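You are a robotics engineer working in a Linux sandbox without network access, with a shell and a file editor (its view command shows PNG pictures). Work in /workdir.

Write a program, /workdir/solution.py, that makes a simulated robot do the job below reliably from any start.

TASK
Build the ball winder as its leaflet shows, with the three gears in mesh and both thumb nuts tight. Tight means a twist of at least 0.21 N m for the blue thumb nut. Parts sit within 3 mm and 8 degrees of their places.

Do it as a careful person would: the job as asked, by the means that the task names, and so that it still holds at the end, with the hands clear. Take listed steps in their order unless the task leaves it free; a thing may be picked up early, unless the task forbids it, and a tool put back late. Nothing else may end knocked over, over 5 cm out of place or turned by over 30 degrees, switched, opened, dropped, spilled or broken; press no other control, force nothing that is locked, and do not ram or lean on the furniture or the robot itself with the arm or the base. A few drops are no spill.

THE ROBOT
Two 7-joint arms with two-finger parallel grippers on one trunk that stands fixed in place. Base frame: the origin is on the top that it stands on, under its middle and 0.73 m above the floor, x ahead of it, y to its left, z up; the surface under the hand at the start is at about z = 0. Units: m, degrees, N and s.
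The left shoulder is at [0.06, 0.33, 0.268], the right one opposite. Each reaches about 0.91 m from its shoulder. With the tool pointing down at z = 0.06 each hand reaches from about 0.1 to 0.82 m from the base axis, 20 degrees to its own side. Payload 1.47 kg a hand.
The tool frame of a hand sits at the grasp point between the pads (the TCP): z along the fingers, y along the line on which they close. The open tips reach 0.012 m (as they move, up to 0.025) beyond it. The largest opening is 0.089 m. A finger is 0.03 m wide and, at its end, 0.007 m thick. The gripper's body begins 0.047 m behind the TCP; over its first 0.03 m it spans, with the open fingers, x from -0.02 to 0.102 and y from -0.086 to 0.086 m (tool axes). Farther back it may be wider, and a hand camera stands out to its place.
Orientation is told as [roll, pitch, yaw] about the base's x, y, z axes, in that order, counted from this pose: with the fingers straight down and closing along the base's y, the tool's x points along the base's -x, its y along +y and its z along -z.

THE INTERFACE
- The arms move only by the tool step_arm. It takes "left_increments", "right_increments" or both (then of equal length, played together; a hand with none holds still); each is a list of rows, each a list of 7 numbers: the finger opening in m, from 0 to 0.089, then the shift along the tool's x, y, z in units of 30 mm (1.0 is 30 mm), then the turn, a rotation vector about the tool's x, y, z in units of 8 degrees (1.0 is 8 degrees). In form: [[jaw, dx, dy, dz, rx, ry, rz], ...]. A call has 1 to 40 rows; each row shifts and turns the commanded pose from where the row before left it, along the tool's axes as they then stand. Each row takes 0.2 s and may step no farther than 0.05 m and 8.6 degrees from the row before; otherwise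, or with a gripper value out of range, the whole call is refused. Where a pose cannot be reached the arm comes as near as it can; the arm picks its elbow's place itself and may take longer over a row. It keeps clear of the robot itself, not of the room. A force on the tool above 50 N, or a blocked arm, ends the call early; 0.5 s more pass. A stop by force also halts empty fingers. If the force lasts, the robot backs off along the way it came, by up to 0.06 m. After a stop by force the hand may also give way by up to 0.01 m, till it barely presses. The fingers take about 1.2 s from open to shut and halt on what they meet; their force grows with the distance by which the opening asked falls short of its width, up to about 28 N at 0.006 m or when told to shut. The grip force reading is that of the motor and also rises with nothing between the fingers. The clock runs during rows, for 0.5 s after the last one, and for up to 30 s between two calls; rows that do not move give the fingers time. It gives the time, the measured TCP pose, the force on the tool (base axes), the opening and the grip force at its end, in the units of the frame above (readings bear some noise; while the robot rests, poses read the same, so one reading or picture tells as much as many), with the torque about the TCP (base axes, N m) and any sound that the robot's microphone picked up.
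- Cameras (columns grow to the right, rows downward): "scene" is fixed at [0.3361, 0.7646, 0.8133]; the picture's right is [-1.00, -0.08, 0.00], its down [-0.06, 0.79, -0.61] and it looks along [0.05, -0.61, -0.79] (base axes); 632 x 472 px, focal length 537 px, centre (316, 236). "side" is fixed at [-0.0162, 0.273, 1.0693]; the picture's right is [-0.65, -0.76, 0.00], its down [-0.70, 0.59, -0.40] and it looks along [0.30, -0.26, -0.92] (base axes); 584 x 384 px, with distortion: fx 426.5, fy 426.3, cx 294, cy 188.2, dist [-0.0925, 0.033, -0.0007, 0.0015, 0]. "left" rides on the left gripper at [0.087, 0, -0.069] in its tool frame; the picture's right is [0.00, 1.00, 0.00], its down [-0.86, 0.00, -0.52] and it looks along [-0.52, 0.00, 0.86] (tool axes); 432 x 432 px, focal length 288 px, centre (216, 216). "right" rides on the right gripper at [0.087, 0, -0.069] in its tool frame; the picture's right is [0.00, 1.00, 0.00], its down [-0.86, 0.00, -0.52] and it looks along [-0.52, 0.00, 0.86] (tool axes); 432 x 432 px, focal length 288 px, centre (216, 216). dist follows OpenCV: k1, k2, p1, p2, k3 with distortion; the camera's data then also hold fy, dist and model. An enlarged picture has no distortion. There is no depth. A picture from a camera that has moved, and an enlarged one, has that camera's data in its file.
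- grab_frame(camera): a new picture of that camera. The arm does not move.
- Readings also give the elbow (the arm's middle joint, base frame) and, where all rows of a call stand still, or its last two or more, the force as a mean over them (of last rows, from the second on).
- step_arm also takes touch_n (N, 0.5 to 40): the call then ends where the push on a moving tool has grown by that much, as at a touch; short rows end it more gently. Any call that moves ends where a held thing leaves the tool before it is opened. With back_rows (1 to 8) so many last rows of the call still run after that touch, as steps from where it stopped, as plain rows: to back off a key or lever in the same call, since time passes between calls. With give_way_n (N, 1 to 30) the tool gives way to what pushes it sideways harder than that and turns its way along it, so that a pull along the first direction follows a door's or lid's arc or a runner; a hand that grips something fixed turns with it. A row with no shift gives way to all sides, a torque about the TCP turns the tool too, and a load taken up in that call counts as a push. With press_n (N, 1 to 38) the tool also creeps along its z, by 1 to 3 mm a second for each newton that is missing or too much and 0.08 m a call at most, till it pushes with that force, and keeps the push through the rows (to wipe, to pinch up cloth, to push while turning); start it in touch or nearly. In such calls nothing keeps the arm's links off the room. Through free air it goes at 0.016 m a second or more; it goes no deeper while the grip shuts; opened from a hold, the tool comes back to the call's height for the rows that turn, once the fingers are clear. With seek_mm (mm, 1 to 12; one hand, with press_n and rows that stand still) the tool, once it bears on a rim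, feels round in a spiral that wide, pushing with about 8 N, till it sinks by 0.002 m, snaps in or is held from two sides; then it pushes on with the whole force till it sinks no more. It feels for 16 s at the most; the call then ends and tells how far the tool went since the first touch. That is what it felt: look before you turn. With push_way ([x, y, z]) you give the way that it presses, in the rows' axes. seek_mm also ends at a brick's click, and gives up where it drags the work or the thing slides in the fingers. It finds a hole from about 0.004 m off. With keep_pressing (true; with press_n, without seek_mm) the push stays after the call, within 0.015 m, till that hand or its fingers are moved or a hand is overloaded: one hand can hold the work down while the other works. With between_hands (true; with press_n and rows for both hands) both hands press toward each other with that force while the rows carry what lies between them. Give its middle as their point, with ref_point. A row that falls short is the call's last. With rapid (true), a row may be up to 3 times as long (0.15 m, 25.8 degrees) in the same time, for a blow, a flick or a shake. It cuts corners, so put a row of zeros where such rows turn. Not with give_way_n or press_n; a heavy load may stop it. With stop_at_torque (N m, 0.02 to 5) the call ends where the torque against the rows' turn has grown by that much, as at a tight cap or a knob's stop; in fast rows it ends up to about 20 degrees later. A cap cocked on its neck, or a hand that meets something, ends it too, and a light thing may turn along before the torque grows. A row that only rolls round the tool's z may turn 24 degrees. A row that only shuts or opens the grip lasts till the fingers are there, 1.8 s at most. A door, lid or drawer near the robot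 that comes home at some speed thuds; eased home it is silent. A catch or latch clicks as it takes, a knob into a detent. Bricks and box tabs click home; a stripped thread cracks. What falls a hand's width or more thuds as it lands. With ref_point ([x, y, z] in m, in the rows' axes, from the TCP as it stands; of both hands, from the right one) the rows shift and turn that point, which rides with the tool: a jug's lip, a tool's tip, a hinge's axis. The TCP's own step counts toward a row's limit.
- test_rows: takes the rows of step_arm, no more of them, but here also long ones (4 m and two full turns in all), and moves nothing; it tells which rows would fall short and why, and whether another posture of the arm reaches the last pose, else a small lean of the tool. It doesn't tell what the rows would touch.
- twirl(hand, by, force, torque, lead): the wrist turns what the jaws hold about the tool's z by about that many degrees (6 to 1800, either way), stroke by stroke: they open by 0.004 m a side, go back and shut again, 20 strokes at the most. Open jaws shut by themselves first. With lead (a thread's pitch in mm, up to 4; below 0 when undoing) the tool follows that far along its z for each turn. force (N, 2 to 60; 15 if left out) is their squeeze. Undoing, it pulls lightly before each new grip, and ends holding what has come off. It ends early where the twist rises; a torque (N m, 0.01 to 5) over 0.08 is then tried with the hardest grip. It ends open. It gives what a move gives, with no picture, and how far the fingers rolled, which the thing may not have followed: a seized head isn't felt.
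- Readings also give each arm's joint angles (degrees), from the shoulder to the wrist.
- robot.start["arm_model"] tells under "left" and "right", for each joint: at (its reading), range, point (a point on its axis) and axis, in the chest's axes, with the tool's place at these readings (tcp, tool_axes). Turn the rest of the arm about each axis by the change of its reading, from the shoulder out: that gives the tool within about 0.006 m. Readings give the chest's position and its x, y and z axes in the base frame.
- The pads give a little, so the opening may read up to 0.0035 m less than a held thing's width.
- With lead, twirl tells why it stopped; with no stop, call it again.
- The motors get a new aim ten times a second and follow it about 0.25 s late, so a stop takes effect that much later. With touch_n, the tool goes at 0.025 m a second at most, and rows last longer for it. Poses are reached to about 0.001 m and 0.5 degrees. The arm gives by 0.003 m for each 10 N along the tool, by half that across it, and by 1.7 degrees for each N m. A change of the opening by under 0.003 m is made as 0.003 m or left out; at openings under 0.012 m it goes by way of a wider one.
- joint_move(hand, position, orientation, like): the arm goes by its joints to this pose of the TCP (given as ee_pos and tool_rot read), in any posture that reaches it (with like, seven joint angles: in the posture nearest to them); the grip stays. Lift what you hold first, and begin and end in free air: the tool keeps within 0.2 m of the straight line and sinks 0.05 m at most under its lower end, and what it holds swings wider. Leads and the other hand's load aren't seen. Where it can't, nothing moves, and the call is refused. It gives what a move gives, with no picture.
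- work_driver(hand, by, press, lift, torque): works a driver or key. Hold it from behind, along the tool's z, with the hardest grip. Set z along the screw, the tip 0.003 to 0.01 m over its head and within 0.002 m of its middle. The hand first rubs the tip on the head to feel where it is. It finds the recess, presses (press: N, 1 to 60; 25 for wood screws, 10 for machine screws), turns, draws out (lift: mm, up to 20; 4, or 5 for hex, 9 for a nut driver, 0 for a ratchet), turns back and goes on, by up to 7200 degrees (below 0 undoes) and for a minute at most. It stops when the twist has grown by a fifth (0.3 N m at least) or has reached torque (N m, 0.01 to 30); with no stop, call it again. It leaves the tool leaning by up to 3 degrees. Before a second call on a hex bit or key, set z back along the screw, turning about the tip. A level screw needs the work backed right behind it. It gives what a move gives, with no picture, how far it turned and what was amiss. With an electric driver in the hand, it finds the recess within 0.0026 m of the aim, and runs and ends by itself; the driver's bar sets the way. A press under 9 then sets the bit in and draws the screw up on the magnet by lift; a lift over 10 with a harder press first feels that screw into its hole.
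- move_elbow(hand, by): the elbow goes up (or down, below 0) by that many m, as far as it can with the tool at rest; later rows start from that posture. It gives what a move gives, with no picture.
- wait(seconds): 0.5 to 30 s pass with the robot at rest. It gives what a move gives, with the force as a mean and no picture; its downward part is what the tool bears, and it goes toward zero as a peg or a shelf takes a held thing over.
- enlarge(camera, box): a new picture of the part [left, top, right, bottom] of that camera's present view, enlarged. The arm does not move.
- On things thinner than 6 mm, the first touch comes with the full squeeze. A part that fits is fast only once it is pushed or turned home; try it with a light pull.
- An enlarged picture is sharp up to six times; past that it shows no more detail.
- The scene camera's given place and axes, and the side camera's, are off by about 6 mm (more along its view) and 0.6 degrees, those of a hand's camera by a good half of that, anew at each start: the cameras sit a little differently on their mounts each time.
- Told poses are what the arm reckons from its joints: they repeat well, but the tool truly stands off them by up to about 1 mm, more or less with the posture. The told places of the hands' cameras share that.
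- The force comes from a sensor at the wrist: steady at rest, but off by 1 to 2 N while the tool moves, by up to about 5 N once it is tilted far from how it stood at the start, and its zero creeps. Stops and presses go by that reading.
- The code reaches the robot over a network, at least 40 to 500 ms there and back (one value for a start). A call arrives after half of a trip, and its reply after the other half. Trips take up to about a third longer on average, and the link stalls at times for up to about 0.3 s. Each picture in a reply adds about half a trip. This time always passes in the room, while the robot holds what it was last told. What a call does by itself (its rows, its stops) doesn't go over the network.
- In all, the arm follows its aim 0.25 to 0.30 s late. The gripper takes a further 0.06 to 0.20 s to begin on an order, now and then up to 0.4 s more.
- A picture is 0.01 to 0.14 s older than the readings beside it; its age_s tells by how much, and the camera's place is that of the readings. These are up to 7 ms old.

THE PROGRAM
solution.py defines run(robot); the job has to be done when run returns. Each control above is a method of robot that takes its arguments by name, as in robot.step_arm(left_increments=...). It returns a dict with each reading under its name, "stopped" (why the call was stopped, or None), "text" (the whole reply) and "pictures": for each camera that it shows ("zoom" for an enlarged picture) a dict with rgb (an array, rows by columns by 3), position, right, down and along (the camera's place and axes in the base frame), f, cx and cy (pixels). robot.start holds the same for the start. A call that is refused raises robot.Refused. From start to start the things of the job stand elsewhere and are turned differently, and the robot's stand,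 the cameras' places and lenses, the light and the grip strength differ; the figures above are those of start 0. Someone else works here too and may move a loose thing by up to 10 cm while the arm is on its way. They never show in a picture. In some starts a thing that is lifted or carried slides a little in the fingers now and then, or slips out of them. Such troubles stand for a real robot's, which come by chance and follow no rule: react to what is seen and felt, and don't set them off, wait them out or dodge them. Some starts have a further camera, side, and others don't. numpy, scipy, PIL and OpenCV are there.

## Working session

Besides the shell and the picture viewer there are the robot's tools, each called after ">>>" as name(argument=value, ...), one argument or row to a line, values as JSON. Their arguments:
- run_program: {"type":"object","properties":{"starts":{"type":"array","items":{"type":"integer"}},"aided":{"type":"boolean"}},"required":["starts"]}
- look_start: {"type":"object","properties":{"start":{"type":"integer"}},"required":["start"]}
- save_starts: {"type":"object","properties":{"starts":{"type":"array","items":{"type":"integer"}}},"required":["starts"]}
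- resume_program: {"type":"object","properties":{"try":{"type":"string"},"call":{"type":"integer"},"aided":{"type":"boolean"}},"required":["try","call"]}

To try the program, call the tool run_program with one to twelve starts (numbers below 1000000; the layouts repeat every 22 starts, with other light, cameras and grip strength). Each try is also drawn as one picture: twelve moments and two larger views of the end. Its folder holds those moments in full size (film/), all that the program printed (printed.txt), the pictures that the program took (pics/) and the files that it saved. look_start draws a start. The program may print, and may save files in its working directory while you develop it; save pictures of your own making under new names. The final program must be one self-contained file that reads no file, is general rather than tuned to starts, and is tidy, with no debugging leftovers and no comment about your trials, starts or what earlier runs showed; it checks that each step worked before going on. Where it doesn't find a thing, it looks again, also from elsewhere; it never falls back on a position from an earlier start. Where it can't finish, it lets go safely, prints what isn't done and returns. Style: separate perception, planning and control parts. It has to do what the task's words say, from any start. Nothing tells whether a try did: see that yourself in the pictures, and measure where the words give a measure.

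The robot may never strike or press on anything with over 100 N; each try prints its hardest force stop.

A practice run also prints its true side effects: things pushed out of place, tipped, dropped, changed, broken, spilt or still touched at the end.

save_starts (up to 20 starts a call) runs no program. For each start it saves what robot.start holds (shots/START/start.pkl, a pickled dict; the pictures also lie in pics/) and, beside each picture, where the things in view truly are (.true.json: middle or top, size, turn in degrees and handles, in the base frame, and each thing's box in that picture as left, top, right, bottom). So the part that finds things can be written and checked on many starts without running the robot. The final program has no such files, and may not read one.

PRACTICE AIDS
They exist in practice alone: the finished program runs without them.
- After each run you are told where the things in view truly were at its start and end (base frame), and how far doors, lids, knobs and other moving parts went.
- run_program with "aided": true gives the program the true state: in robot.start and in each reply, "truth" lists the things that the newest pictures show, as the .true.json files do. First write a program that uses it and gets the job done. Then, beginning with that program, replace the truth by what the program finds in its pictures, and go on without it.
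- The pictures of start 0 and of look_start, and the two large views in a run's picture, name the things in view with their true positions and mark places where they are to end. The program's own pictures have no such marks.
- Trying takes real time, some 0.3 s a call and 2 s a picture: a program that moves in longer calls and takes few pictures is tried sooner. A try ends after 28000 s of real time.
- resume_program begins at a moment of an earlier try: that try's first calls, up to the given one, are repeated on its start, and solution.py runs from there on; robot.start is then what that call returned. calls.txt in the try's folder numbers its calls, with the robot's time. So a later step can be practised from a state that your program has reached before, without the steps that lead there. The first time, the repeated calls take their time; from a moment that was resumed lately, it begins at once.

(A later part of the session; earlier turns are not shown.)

```bash
cd /workdir/dev && ls -la . src 2>/dev/null | head -80 && wc -l src/*.py && cat build.py
```

```text
.:
total 12300
drwxr-xr-x 3 agent agent     4096 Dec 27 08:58 .
drwxr-xr-x 8 agent agent     4096 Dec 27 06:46 ..
-rw-r--r-- 1 agent agent     4193 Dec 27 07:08 ba.py
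-rw-r--r-- 1 agent agent     3579 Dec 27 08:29 bench109.pkl
-rw-r--r-- 1 agent agent     3579 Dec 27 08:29 bench112.pkl
-rw-r--r-- 1 agent agent     3579 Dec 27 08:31 bench113.pkl
-rw-r--r-- 1 agent agent     3579 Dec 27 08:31 bench115.pkl
-rw-r--r-- 1 agent agent     3579 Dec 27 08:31 bench119.pkl
-rw-r--r-- 1 agent agent     3579 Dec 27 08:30 bench120.pkl
-rw-r--r-- 1 agent agent     3579 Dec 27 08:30 bench121.pkl
-rw-r--r-- 1 agent agent     3579 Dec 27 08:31 bench123.pkl
-rw-r--r-- 1 agent agent     3579 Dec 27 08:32 bench126.pkl
-rw-r--r-- 1 agent agent     3579 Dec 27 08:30 bench129.pkl
-rw-r--r-- 1 agent agent     3579 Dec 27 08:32 bench130.pkl
-rw-r--r-- 1 agent agent     3579 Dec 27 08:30 bench131.pkl
-rw-r--r-- 1 agent agent      424 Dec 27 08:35 build.py
-rw-r--r-- 1 agent agent     8005 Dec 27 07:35 cal.pkl
-rw-r--r-- 1 agent agent 12341609 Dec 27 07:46 col.pkl
-rw-r--r-- 1 agent agent     2738 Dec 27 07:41 dbg.py
-rw-r--r-- 1 agent agent     1047 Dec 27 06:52 gv.py
-rw-r--r-- 1 agent agent     1089 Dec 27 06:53 kin_test.py
-rw-r--r-- 1 agent agent     1985 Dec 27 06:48 lib0.py
-rw-r--r-- 1 agent agent      221 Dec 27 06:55 load.py
-rw-r--r-- 1 agent agent      702 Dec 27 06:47 m.py
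-rw-r--r-- 1 agent agent      639 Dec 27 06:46 mont.py
-rw-r--r-- 1 agent agent      619 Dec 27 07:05 mount0.pkl
-rw-r--r-- 1 agent agent      653 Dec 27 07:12 mount1.pkl
-rw-r--r-- 1 agent agent      177 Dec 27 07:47 par.sh
-rw-r--r-- 1 agent agent     3288 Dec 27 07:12 parts_fn.py
-rw-r--r-- 1 agent agent      760 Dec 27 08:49 rp.py
drwxr-xr-x 2 agent agent     4096 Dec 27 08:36 src
-rw-r--r-- 1 agent agent      579 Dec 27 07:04 t1.py
-rw-r--r-- 1 agent agent     2436 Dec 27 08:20 t10.py
-rw-r--r-- 1 agent agent      469 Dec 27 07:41 t11.py
-rw-r--r-- 1 agent agent      714 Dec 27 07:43 t12.py
-rw-r--r-- 1 agent agent     1261 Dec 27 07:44 t13.py
-rw-r--r-- 1 agent agent     1684 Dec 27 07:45 t14.py
-rw-r--r-- 1 agent agent     1002 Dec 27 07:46 t15.py
-rw-r--r-- 1 agent agent     1225 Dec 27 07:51 t16.py
-rw-r--r-- 1 agent agent     1038 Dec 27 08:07 t17.py
-rw-r--r-- 1 agent agent      529 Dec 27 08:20 t18.py
-rw-r--r-- 1 agent agent      973 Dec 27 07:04 t2.py
-rw-r--r-- 1 agent agent      433 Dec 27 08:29 t20.py
-rw-r--r-- 1 agent agent     1822 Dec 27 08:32 t21.py
-rw-r--r-- 1 agent agent      545 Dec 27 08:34 t22.py
-rw-r--r-- 1 agent agent      470 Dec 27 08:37 t23.py
-rw-r--r-- 1 agent agent      670 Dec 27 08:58 t24.py
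-rw-r--r-- 1 agent agent      262 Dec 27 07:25 t3.py
-rw-r--r-- 1 agent agent     2215 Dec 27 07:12 t4.py
-rw-r--r-- 1 agent agent     1093 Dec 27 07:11 t5.py
-rw-r--r-- 1 agent agent     1380 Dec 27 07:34 t6.py
-rw-r--r-- 1 agent agent     1688 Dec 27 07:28 t7.py
-rw-r--r-- 1 agent agent     1605 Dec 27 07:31 t8.py
-rw-r--r-- 1 agent agent     1306 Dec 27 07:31 t9.py
-rw-r--r-- 1 agent agent      556 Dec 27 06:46 tab.py
-rw-r--r-- 1 agent agent     3737 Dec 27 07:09 x_c2.py
-rw-r--r-- 1 agent agent     4112 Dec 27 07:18 x_c3.py
-rw-r--r-- 1 agent agent     3808 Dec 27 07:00 x_collect.py
-rw-r--r-- 1 agent agent     1524 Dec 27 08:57 x_m.py

src:
total 140
drwxr-xr-x 2 agent agent  4096 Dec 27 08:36 .
drwxr-xr-x 3 agent agent  4096 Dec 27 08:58 ..
-rw-r--r-- 1 agent agent  2520 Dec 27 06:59 00_head.py
-rw-r--r-- 1 agent agent  2404 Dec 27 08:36 01_dbg.py
-rw-r--r-- 1 agent agent  6328 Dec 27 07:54 10_shapes.py
-rw-r--r-- 1 agent agent  9500 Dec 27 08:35 12_kit.py
-rw-r--r-- 1 agent agent 11634 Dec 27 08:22 20_view.py
-rw-r--r-- 1 agent agent  4572 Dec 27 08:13 24_fit.py
-rw-r--r-- 1 agent agent 11059 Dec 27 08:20 30_find.py
-rw-r--r-- 1 agent agent  2884 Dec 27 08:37 32_bench.py
-rw-r--r-- 1 agent agent  5887 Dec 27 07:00 50_arm.py
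-rw-r--r-- 1 agent agent  4984 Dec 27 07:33 52_clear.py
-rw-r--r-- 1 agent agent  7040 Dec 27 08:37 54_route.py
-rw-r--r-- 1 agent agent 10094 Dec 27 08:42 56_grips.py
-rw-r--r-- 1 agent agent  2840 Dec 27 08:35 58_seats.py
-rw-r--r-- 1 agent agent 10170 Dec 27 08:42 70_hand.py
    94 src/00_head.py
    47 src/01_dbg.py
   146 src/10_shapes.py
   170 src/12_kit.py
   251 src/20_view.py
    90 src/24_fit.py
   218 src/30_find.py
    72 src/32_bench.py
   115 src/50_arm.py
   116 src/52_clear.py
   149 src/54_route.py
   223 src/56_grips.py
    58 src/58_seats.py
   242 src/70_hand.py
   155 src/72_look.py
    87 src/74_handle.py
    76 src/80_job.py
  2309 total
import glob,sys,os,re
final='--final' in sys.argv
files=[f for f in sorted(glob.glob('/workdir/dev/src/*.py')) if not (final and 'dbg' in f)]
s=''.join(open(f).read() for f in files)
if final: s=''.join(l for l in s.splitlines(True) if not l.rstrip().endswith('#DBG'))
for extra in sys.argv[1:]:
    if extra!='--final': s+='\n\n'+open(extra).read()
compile(s,'solution.py','exec')
open('/workdir/solution.py','w').write(s)
```

```bash
cd /workdir/dev && cat src/00_head.py src/01_dbg.py src/10_shapes.py src/12_kit.py
```

```text
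"""Build the ball winder from its kit with the two-arm robot.

The file is laid out in five parts:

  KIT         the shapes of the parts and where they sit on the base
  PERCEPTION  finding and measuring things in the hand cameras' pictures
  PLANNING    arm kinematics, clearances, choice of grips and viewpoints
  CONTROL     moving the hands, gripping, setting in, screwing
  JOB         the leaflet's steps, each one checked before the next

Lengths are in metres and angles in degrees.  A pose is a 4 x 4 matrix in the
robot's base frame unless its name says otherwise.
"""
import functools
import itertools
from dataclasses import dataclass, field

import cv2
import numpy as np
from scipy.spatial import ConvexHull
from scipy.spatial.transform import Rotation

MM = 0.001
EX, EY, EZ = np.eye(3)
HANDS = ("left", "right")


def unit(v):
    v = np.asarray(v, float)
    return v / np.maximum(np.linalg.norm(v, axis=-1, keepdims=True), 1e-12)


def rotation(rotvec):
    """Rotation matrix of a rotation vector in radians."""
    return cv2.Rodrigues(np.asarray(rotvec, float))[0]


def rotvec(matrix):
    return Rotation.from_matrix(matrix).as_rotvec()


def turn(axis, degrees):
    return rotation(unit(axis) * np.radians(degrees))


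def swing(a, b):
    """The shortest rotation that takes direction a to direction b."""
    axis = np.cross(unit(a), unit(b))
    if np.linalg.norm(axis) < 1e-9:
        axis = np.cross(a, EX if abs(unit(a)[0]) < 0.9 else EY)
    return turn(axis, angle_between(a, b))


def angle_between(a, b):
    return float(np.degrees(np.arccos(np.clip(unit(a) @ unit(b), -1, 1))))


def heading(v):
    return float(np.degrees(np.arctan2(v[1], v[0])))


def wrap(degrees, period=360.0):
    return (degrees + period / 2) % period - period / 2


def make_pose(position=(0, 0, 0), matrix=np.eye(3)):
    pose = np.eye(4)
    pose[:3, :3], pose[:3, 3] = matrix, position
    return pose


def inverse(pose):
    return make_pose(-pose[:3, :3].T @ pose[:3, 3], pose[:3, :3].T)


def apply(pose, points):
    return np.asarray(points, float) @ pose[:3, :3].T + pose[:3, 3]


def shifted(pose, shift):
    return make_pose(pose[:3, 3] + shift, pose[:3, :3])


def turned(pose, matrix, pivot):
    return make_pose(pivot + matrix @ (pose[:3, 3] - pivot), matrix @ pose[:3, :3])


def spun(pose, degrees):
    """The pose turned about its own z axis."""
    return pose @ make_pose(matrix=turn(EZ, degrees))


def distance(a, b):
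    return float(np.linalg.norm(np.asarray(a) - np.asarray(b)))


LOG = []
CALLS = [0]
VERBOSE = [0]
SHOTS = []


def fmt(pose):
    z = pose[:3, 2]
    return '(%.2f %.2f %.2f) tilt %.2f@%.0f yaw %.1f' % (*(pose[:3, 3] * 1000), angle_between(z, EZ), heading(z), heading(pose[:3, 0]))


def mm(v):
    return '[' + ' '.join('%.2f' % (x * 1000) for x in np.ravel(v)) + ']'


def note(*words):
    with open('notes.txt', 'a') as f:
        print('#%d' % CALLS[0], *words, file=f)


def trace(control, arguments, reply):
    CALLS[0] += 1
    import pickle
    with open('replies.pkl', 'ab') as f:
        pickle.dump((control, arguments, dict(reply, text=reply['text'][-600:], pictures={k: dict(p, rgb=cv2.imencode('.png', p['rgb'])[1]) for k, p in reply.get('pictures', {}).items()})), f)
    if control in ('grab_frame', 'enlarge') or 'left_ee_pos' not in reply:
        return
    h = arguments.get('hand') or ('left' if 'left_increments' in arguments else 'right' if 'right_increments' in arguments else VERBOSE[0] or 'left')
    VERBOSE[0] = h
    with open('trace.txt', 'a') as f:
        opts = {k: v for k, v in arguments.items() if 'increments' not in k and k not in ('like', 'position', 'orientation', 'hand')}
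        print('#%d' % CALLS[0], '%.1f' % reply['t'], control, h, len(arguments.get(h + '_increments', [])), opts, mm(reply[h + '_ee_pos']), reply[h + '_tool_rot'], 'F', reply[h + '_contact_force'],
              'M', reply[h + '_moment'], 'jaw', reply[h + '_opening'], reply[h + '_grip_force'], reply['stopped'], reply.get('sound') or '', file=f)
        if control == 'twirl' or 'seek_mm' in arguments or 'press_n' in arguments or 'heard' in reply['text'] or 'sound' in reply['text']:
            print('   TEXT', ' | '.join(l for l in reply['text'].split('\n') if not l.startswith(('left_', 'right_', 'chest', 't:'))), file=f)


def show(view, items, label, screens=()):
    im = cv2.resize(view.rgb[..., ::-1], None, fx=1.5, fy=1.5, interpolation=cv2.INTER_CUBIC).copy()
    for shape, pose in items:
        e = expected_edges(view, shape, pose, screens_before(view, shape, pose, screens))
        for p, o in zip(e.pixels, e.outline):
            cv2.circle(im, tuple((((p + 0.5) * 1.5 - 0.5) * 16).round().astype(int).tolist()), 12, (255, 0, 255) if o else (255, 80, 0), -1, cv2.LINE_AA, 4)
    cv2.putText(im, '#%d %s' % (CALLS[0], label), (3, 18), 0, 0.6, (0, 255, 255), 1)
    cv2.imwrite('o%04d_%s.jpg' % (CALLS[0], label.split()[0]), im)


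# =============================================================================
# KIT
# =============================================================================

def ring(radius, z, count=48):
    a = np.arange(count) * 2 * np.pi / count
    return np.stack([radius * np.cos(a), radius * np.sin(a), np.full(count, z)], 1)


def lathe(*profile, count=48):
    """Corners of a convex turned solid; the profile is (z, radius) pairs in mm."""
    return np.vstack([ring(r, z, count) for z, r in profile]) * MM


def prism(outline, bottom, top):
    """Corners of an upright convex prism; sizes in mm."""
    return np.array([(x, y, z) for x, y in outline for z in (bottom, top)], float) * MM


def box(xs, ys, zs):
    return prism(list(itertools.product(xs, ys)), *zs)


def circle(radius, z):
    return ring(radius, z) * MM


def mouth(radius):
    """The rim of a bore in a part's underside."""
    return circle(radius, 0)[::-1]


def rectangle(half_x, half_y, z):
    return np.array([(half_x, half_y, z), (-half_x, half_y, z),
                     (-half_x, -half_y, z), (half_x, -half_y, z)]) * MM


class Shape:
    """A union of convex solids, with the rims of its holes drawn on them.

    Each rim is a closed polygon that runs anticlockwise seen from outside.
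    """

    def __init__(self, solids, rims=(), spacing=1.5 * MM):
        self.solids = [np.asarray(s, float) for s in solids]
        hulls = [ConvexHull(s) for s in self.solids]
        planes = [h.equations[np.unique(h.equations.round(5) + 0.0, axis=0, return_index=True)[1]]
                  for h in hulls]
        self.planes = np.vstack(planes)
        self.first_plane = np.cumsum([0] + [len(p) for p in planes[:-1]])
        self.corners = np.vstack(self.solids)
        self.low, self.high = self.corners.min(0), self.corners.max(0)
        self.middle = (self.low + self.high) / 2
        self.reach = np.linalg.norm(self.corners - self.middle, axis=1).max()
        edges = [self._hull_edges(h) for h in hulls] + [self._rim_edges(r) for r in rims]
        self._sample_edges(*(np.concatenate(e) for e in zip(*edges)), spacing)

    @staticmethod
    def _hull_edges(hull):
        face, corner = np.nonzero(hull.neighbors > np.arange(len(hull.neighbors))[:, None])
        left, right = hull.equations[face, :3], hull.equations[hull.neighbors[face, corner], :3]
        start = hull.points[hull.simplices[face, (corner + 1) % 3]]
        end = hull.points[hull.simplices[face, (corner + 2) % 3]]
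        bent = (left * right).sum(1) < 0.9999
        return start[bent], end[bent], left[bent], right[bent]

    @staticmethod
    def _rim_edges(rim):
        normal = np.tile(unit(np.cross(rim[1] - rim[0], rim[2] - rim[1])), (len(rim), 1))
        return rim, np.roll(rim, -1, axis=0), normal, normal

    def _sample_edges(self, start, end, left, right, spacing):
        length = np.linalg.norm(end - start, axis=1)
        count = np.ceil(length / spacing + 0.0137).astype(int)
        edge = np.repeat(np.arange(len(count)), count)
        along = (np.concatenate([np.arange(n) for n in count]) + 0.5) / count[edge]
        points = start[edge] + along[:, None] * (end - start)[edge]
        left, right = left[edge], right[edge]
        bend = (left * right).sum(1)
        is_rim = bend > 0.99999
        buried = np.zeros(len(points), bool)
        for out, into in ((left, right), (right, left)):
            slide = unit(out - into * bend[:, None])
            buried |= self.depth(points + 0.1 * MM * slide - 0.002 * MM * into) > 0
        keep = is_rim | ~buried
        self.points, self.left, self.right = points[keep], left[keep], right[keep]
        self.tangents = unit(end - start)[edge][keep]
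        self.lengths = (length / count)[edge][keep]
        self.sharp = (is_rim | (bend < np.cos(np.radians(25))))[keep]

    def depth(self, points):
        """How far inside the shape each point lies; below zero outside."""
        heights = points @ self.planes[:, :3].T + self.planes[:, 3]
        return -np.maximum.reduceat(heights, self.first_plane, axis=1).min(1)

    def may_hide(self, eye, centre, radius):
        """A quick test of whether the shape can stand between the eye and a ball."""
        shares = np.linspace(0, 1, 40)
        sight = eye + shares[:, None] * (centre - eye)
        return bool((self.depth(sight) > -radius * shares - distance(eye, centre) / 78).any())

    def crossings(self, eye, points, margin):
        """Whether the shape lies before, and whether behind, each point seen from the eye."""
        normals = self.planes[:, :3].T.astype(np.float32)
        room = -(eye @ normals + self.planes[:, 3] - margin).astype(np.float32)
        rate = (points - eye).astype(np.float32) @ normals
        at = room / np.where(np.abs(rate) < 1e-12, 1e-12, rate)
        enter = np.maximum.reduceat(np.where(rate < 0, at, 0), self.first_plane, axis=1)
        leave = np.minimum.reduceat(np.where(rate < 0, 9, at), self.first_plane, axis=1)
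        hit = enter < leave
        return (hit & (enter < 1)).any(1), (hit & (leave > 1)).any(1)

    def visible_edges(self, eye):
        """The edge samples seen from the eye, and for each whether it is on the outline."""
        sight = eye - self.points
        left, right = (self.left * sight).sum(1) > 0, (self.right * sight).sum(1) > 0
        index = np.flatnonzero((left != right) | (left & right & self.sharp))
        before, behind = self.crossings(eye, self.points[index], -0.04 * MM)
        outline = (left != right)[index] & ~behind
        return index[~before], outline[~before]


@dataclass
class Block:
    """A box, or a cylinder about its z axis, that the robot has to keep clear of."""
    pose: np.ndarray
    half: tuple
    round: bool = False
    padding: float = 0.0

    def at(self, pose, padding=0.0):
        return Block(pose @ self.pose, self.half, self.round, self.padding + padding)


def slab(xs, ys, zs):
    """A box between these limits in mm."""
    limits = np.array([xs, ys, zs]) * MM
    return Block(make_pose(limits.mean(1)), tuple(np.ptp(limits, axis=1) / 2))


def drum(radius, bottom, top, x=0.0, y=0.0):
    """An upright cylinder; sizes in mm."""
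    centre = np.array([x, y, (bottom + top) / 2]) * MM
    return Block(make_pose(centre), (radius * MM, radius * MM, (top - bottom) / 2 * MM), True)


def moved(corners, x=0.0, y=0.0, z=0.0):
    return corners + np.array([x, y, z]) * MM


def toothed_disc(teeth):
    """A gear's body: module 4, 12 mm thick, with a tooth on its x axis."""
    pitch = 2.0 * teeth
    flank = [(pitch - 6.5, 2.9), (pitch - 4.45, 2.91), (pitch - 0.4, 2.58), (pitch + 3.3, 0.95)]
    tooth = prism(flank + [(x, -y) for x, y in flank], 0.4, 12)
    return ([lathe((0.4, pitch - 4.45), (12, pitch - 4.45))]
            + [tooth @ turn(EZ, 360 * k / teeth).T for k in range(teeth)])


def wire_eye(z, radius, wire, pieces=12):
    """An upright ring of round wire, as a chain of convex pieces."""
    section = moved(ring(wire, 0, 16) * MM, radius)
    return [moved(np.vstack([section @ turn(EY, 360 * (k + end) / pieces).T for end in (0, 1)]), z=z)
            for k in range(pieces)]


@dataclass(frozen=True)
class Hold:
    """A stretch of a part's z axis where the fingers may close on it; sizes in mm."""
    bottom: float
    top: float
    width: float
    azimuths: tuple = tuple(range(0, 360, 15))   # of the tool's x axis; the pads close across it


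@dataclass(eq=False)
class Kind:
    """A sort of part.  Its z axis points up its bore or tenon, from the end that goes on first."""
    name: str
    count: int
    colour: str
    shape: Shape
    blocks: list
    holds: list
    rests: tuple            # tilts of its z axis at which it can come to rest, likeliest first
    period: float = 0.0     # it looks the same after this turn about z; 0 if it is round
    teeth: int = 0
    marker: Shape = None    # the piece of a gear that tells one tooth from the next
    body: Shape = None      # what has the part's colour, if it also has steel pieces
    perches: tuple = (0.0,)     # heights in mm above the ground at which it may be kept

    def __post_init__(self):
        self.body = self.body or self.shape


SLANT = 25.0
PIN_ON_HEAD = make_pose([0, 0, 56 * MM], turn(EY, SLANT))
PIN_ON_CRANK = make_pose([-41 * MM, 0, 12 * MM])
SQUARE = (0, 90, 180, 270)

BUSH = Kind("brass bush", 3, "brass",
            Shape([lathe((0, 12.4), (0.6, 13), (3.4, 13), (4, 12.4)),
                   lathe((4, 7), (29.4, 7), (30, 6.4))], [circle(4.2, 30), mouth(4.9)]),
            [drum(13, 0, 4), drum(7, 4, 30)], [Hold(5, 29.4, 14)], (0, 24, 102, 180))
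CRANK_PIN = moved(lathe((12, 3), (50.8, 3), (52, 1.8)), -41)
CRANK_GEAR = Kind("crank gear", 1, "red",
                  Shape(toothed_disc(28) + [lathe((12, 16), (24.8, 16)), CRANK_PIN], [circle(7.3, 24.8)]),
                  [drum(59.4, 0, 12), drum(16, 12, 25), drum(3, 12, 52, x=-41)],
                  [Hold(12, 24.8, 32)], (0, 8, 160), 360, 28, Shape([CRANK_PIN]))
IDLER = Kind("idler gear", 1, "white",
             Shape(toothed_disc(14) + [lathe((12, 14), (24.8, 14))], [circle(7.3, 24.8)]),
             [drum(31.4, 0, 12), drum(14, 12, 25)], [Hold(12, 24.8, 28)],
             (0, 15, 180, 90), 360 / 14, 14)
SQUARE_HUB = np.vstack([box((-12, 12), (-12, 12), (12, 26.2)), rectangle(10.5, 10.5, 27.7)])
SPOOL_GEAR = Kind("spool gear", 1, "black",
                  Shape(toothed_disc(12) + [SQUARE_HUB], [circle(7.25, 27.7)]),
                  [drum(27.4, 0, 12), slab((-12, 12), (-12, 12), (12, 28))],
                  [Hold(12, 26.2, 24, SQUARE)], (0, 17, 180, 90), 90, 12, Shape([SQUARE_HUB]))
WASHER = Kind("washer", 2, "steel",
              Shape([lathe((0, 12.4), (0.6, 13), (2.4, 13), (3, 12.4))], [circle(4.45, 3)]),
              [drum(13, 0, 3)], [Hold(-3, 3, 26)], (0, 20), perches=(8.0, 0.0))
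NUT = Kind("thumb nut", 2, "blue",
           Shape([lathe((0, 8), (5.8, 8)), lathe((5.8, 14.5), (19.3, 14.5), (20.6, 12.5), (21.5, 9))],
                 [mouth(4.6)]),
           [drum(8, 0, 6), drum(15, 6, 21.5)], [Hold(3, 19.3, 29)], (0, 20, 42, 90, 180))
CRANK_GRIP = Kind("crank grip", 1, "brown",
                  Shape([lathe((0, 7.9), (12.5, 7.9)), lathe((12.5, 11), (50, 11), (55, 7))], [mouth(4)]),
                  [drum(8, 0, 12.5), drum(11, 12.5, 55)], [Hold(12.5, 50, 22)], (0, 90))
HEAD_BLOCK = np.vstack([rectangle(18.9, 18.9, 0.3),
                        apply(PIN_ON_HEAD, rectangle(18.9 / np.cos(np.radians(SLANT)), 18.9, 0))])
HEAD = Kind("spool head", 1, "wood",
            Shape([HEAD_BLOCK, apply(PIN_ON_HEAD, lathe((-1, 4), (56.2, 4), (57.7, 2.5)))]),
            [slab((-19, 19), (-19, 19), (0, 50)), slab((-21, 21), (-19, 19), (-14, 0)).at(PIN_ON_HEAD),
             drum(4, 0, 58).at(PIN_ON_HEAD)],
            [Hold(0, 56, 38, (0, 180)), Hold(0, 47, 38, (90, 270))], (0, 15, 90), 360,
            body=Shape([HEAD_BLOCK]))
DISC = Kind("spool disc", 1, "red",
            Shape([lathe((0, 40), (4.2, 40), count=64), lathe((4.2, 11), (19.6, 11))], [circle(4.25, 19.6)]),
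            [drum(40, 0, 4.5), drum(11, 4.5, 20)], [Hold(4.5, 19.6, 22)], (0, 11, 152, 180))
SPOOL = Kind("winding spool", 1, "cream",
             Shape([lathe((0, 16.05), (40.5, 16.05), (71.8, 14.6), (77, 11))], [mouth(5)]),
             [drum(16, 0, 77)], [Hold(0, 44, 32)], (0, 90, 180))
GUIDE_FOOT = box((-7.7, 7.7), (-5.5, 5.5), (15, 44.3))
GUIDE = Kind("yarn guide", 1, "black",
             Shape([box((-6, 6), (-4, 4), (0, 15)), GUIDE_FOOT, lathe((44.3, 2), (120, 2), count=24)]
                   + wire_eye(128, 8, 1.3)),
             [slab((-14, 14), (-12, 12), (0, 15)), slab((-8, 8), (-6, 6), (15, 45)),
              drum(2, 45, 120), slab((-10, 10), (-2, 2), (118, 138))],
             [Hold(15, 44, 16, (90, 270))], (0, 92), 180, body=Shape([GUIDE_FOOT]), perches=(2.0,))
POST_BODY = [lathe((15, 8), (18.3, 8), (22.9, 5.7)), lathe((22.9, 5.7), (35, 5.7)),
             lathe((35, 5.7), (39, 8), (49, 8), (51, 6))]
POST = Kind("tension post", 2, "green", Shape([lathe((0, 3.2), (0.8, 4), (15, 4))] + POST_BODY),
            [drum(4, 0, 15), drum(8, 15, 51)], [Hold(36, 49, 16)], (0, 90, 180), body=Shape(POST_BODY))
STAND = Kind("wooden stand", 2, "wood",
             Shape([box((-11.7, 11.7), (-11.7, 11.7), (0, 16.8))], [circle(4.6, 16.8)]),
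             [slab((-12, 12), (-12, 12), (0, 17))], [], (0,), 90)
KINDS = (CRANK_GEAR, DISC, IDLER, SPOOL_GEAR, WASHER, NUT, BUSH, HEAD, SPOOL, CRANK_GRIP, POST, STAND, GUIDE)

# The base's frame: the middle of the board's top, y along the board toward the crank.
CRANK_AXLE, IDLER_AXLE, SPOOL_AXLE = (10.05, 71.85, 46.4), (10.05, -12.9, 46.4), (10.05, -65.7, 29.2)
AXLES = (CRANK_AXLE, IDLER_AXLE, SPOOL_AXLE)    # x, y and height in mm
POST_HOLES, GUIDE_HOLE = ((-52, -40), (-52, -82)), (-46, -126)
CLEATS = ([((70.5 * side, 78.4 * side), (-87.2, 87.2), (-20, -12.8)) for side in (1, -1)]
          + [((-42.1, 42.1), (145.5 * side, 153.4 * side), (-20, -12.8)) for side in (1, -1)])
BASE_SHAPE = Shape(
    [box((-69.9, 69.9), (-144.9, 144.9), (-19.5, 0))] + [box(*cleat) for cleat in CLEATS]
    + [moved(lathe((0, 3.95), (top - 1, 3.95), (top, 2.95)), x, y) for x, y, top in AXLES],
    [moved(circle(4.4, 0), *hole) for hole in POST_HOLES] + [moved(rectangle(4.4, 6.4, 0), *GUIDE_HOLE)],
    spacing=3 * MM)
BASE_BLOCKS = ([slab((-70, 70), (-145, 145), (-20, 0))] + [slab(*cleat) for cleat in CLEATS]
               + [drum(4, 0, top, x, y) for x, y, top in AXLES])
TABLE_LEVEL, MAT_LEVEL, BOARD_LEVEL = 0.0, 9.3 * MM, 29.2 * MM

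# How widely each material's tint scatters, and its colours from shade to full light.
MATERIALS = {
    "mat": (0.018, (54, 80, 74), (85, 127, 120), (110, 162, 154)),
    "table": (0.016, (110, 90, 60), (209, 184, 139), (248, 232, 182), (255, 255, 212)),
    "board": (0.016, (177, 152, 106), (236, 217, 161), (255, 255, 205)),
    "wood": (0.035, (78, 58, 30), (135, 101, 56), (215, 168, 104)),
    "cream": (0.022, (81, 78, 60), (200, 188, 154), (250, 244, 206), (255, 255, 252)),
    "white": (0.022, (70, 71, 60), (180, 176, 158), (246, 246, 230), (255, 255, 255)),
    "steel": (0.025, (120, 116, 108), (190, 190, 184), (255, 255, 255)),
    "black": (0.04, (15, 16, 14), (46, 46, 42), (84, 83, 78)),
    "brown": (0.04, (36, 27, 18), (70, 51, 34), (132, 96, 71)),
    "red": (0.035, (90, 48, 24), (158, 94, 59), (207, 135, 95)),
    "brass": (0.07, (58, 42, 3), (123, 90, 21), (240, 215, 120)),
    "green": (0.055, (30, 56, 37), (59, 95, 63), (108, 155, 112)),
    "blue": (0.04, (24, 42, 53), (62, 97, 129), (103, 136, 168)),
}
GLOSSY = ("brass", "green", "blue", "black")
BACKDROPS = (("mat",), ("table",), ("mat", "table", "board"))

# What stands round the base, in the base's frame.
LEAFLET_SHAPE = Shape([np.array([(x, y, z) for y in (-211, 211)
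                                 for x, z in ((220, -20), (373, 245), (420, -20))]) * MM], spacing=50 * MM)
ROOM_BLOCKS = [slab((-160, 425), (-430, 430), (-60, -19.9)),
               slab((-1000, 1000), (-1000, 1000), (-200, -29.2)),
               slab((425, 1000), (-1000, 1000), (-200, 2000)),
               slab((-1000, 1000), (-1500, -610), (-200, 2000)),
               Block(make_pose([0.383, 0, 0.0625], turn(EY, 30)), (0.1, 0.212, 0.156))]
MAT_AREA = ((-0.16, 0.425), (-0.43, 0.43))
BOARD_AREA = ((-0.07, 0.07), (-0.145, 0.145))
PARTS_AREA = ((-0.3, 0.33), (-0.55, 0.57))


def beyond(area, base, points):
    """How far each point lies outside a rectangle of the base's frame; below zero inside."""
    local = apply(inverse(base), points)[..., :2]
    return np.max(np.abs(local - np.mean(area, 1)) - np.ptp(area, 1) / 2, -1)


def ground_level(base, points):
    return np.select([beyond(BOARD_AREA, base, points) < 0, beyond(MAT_AREA, base, points) < 0],
                     [BOARD_LEVEL, MAT_LEVEL], TABLE_LEVEL)
```

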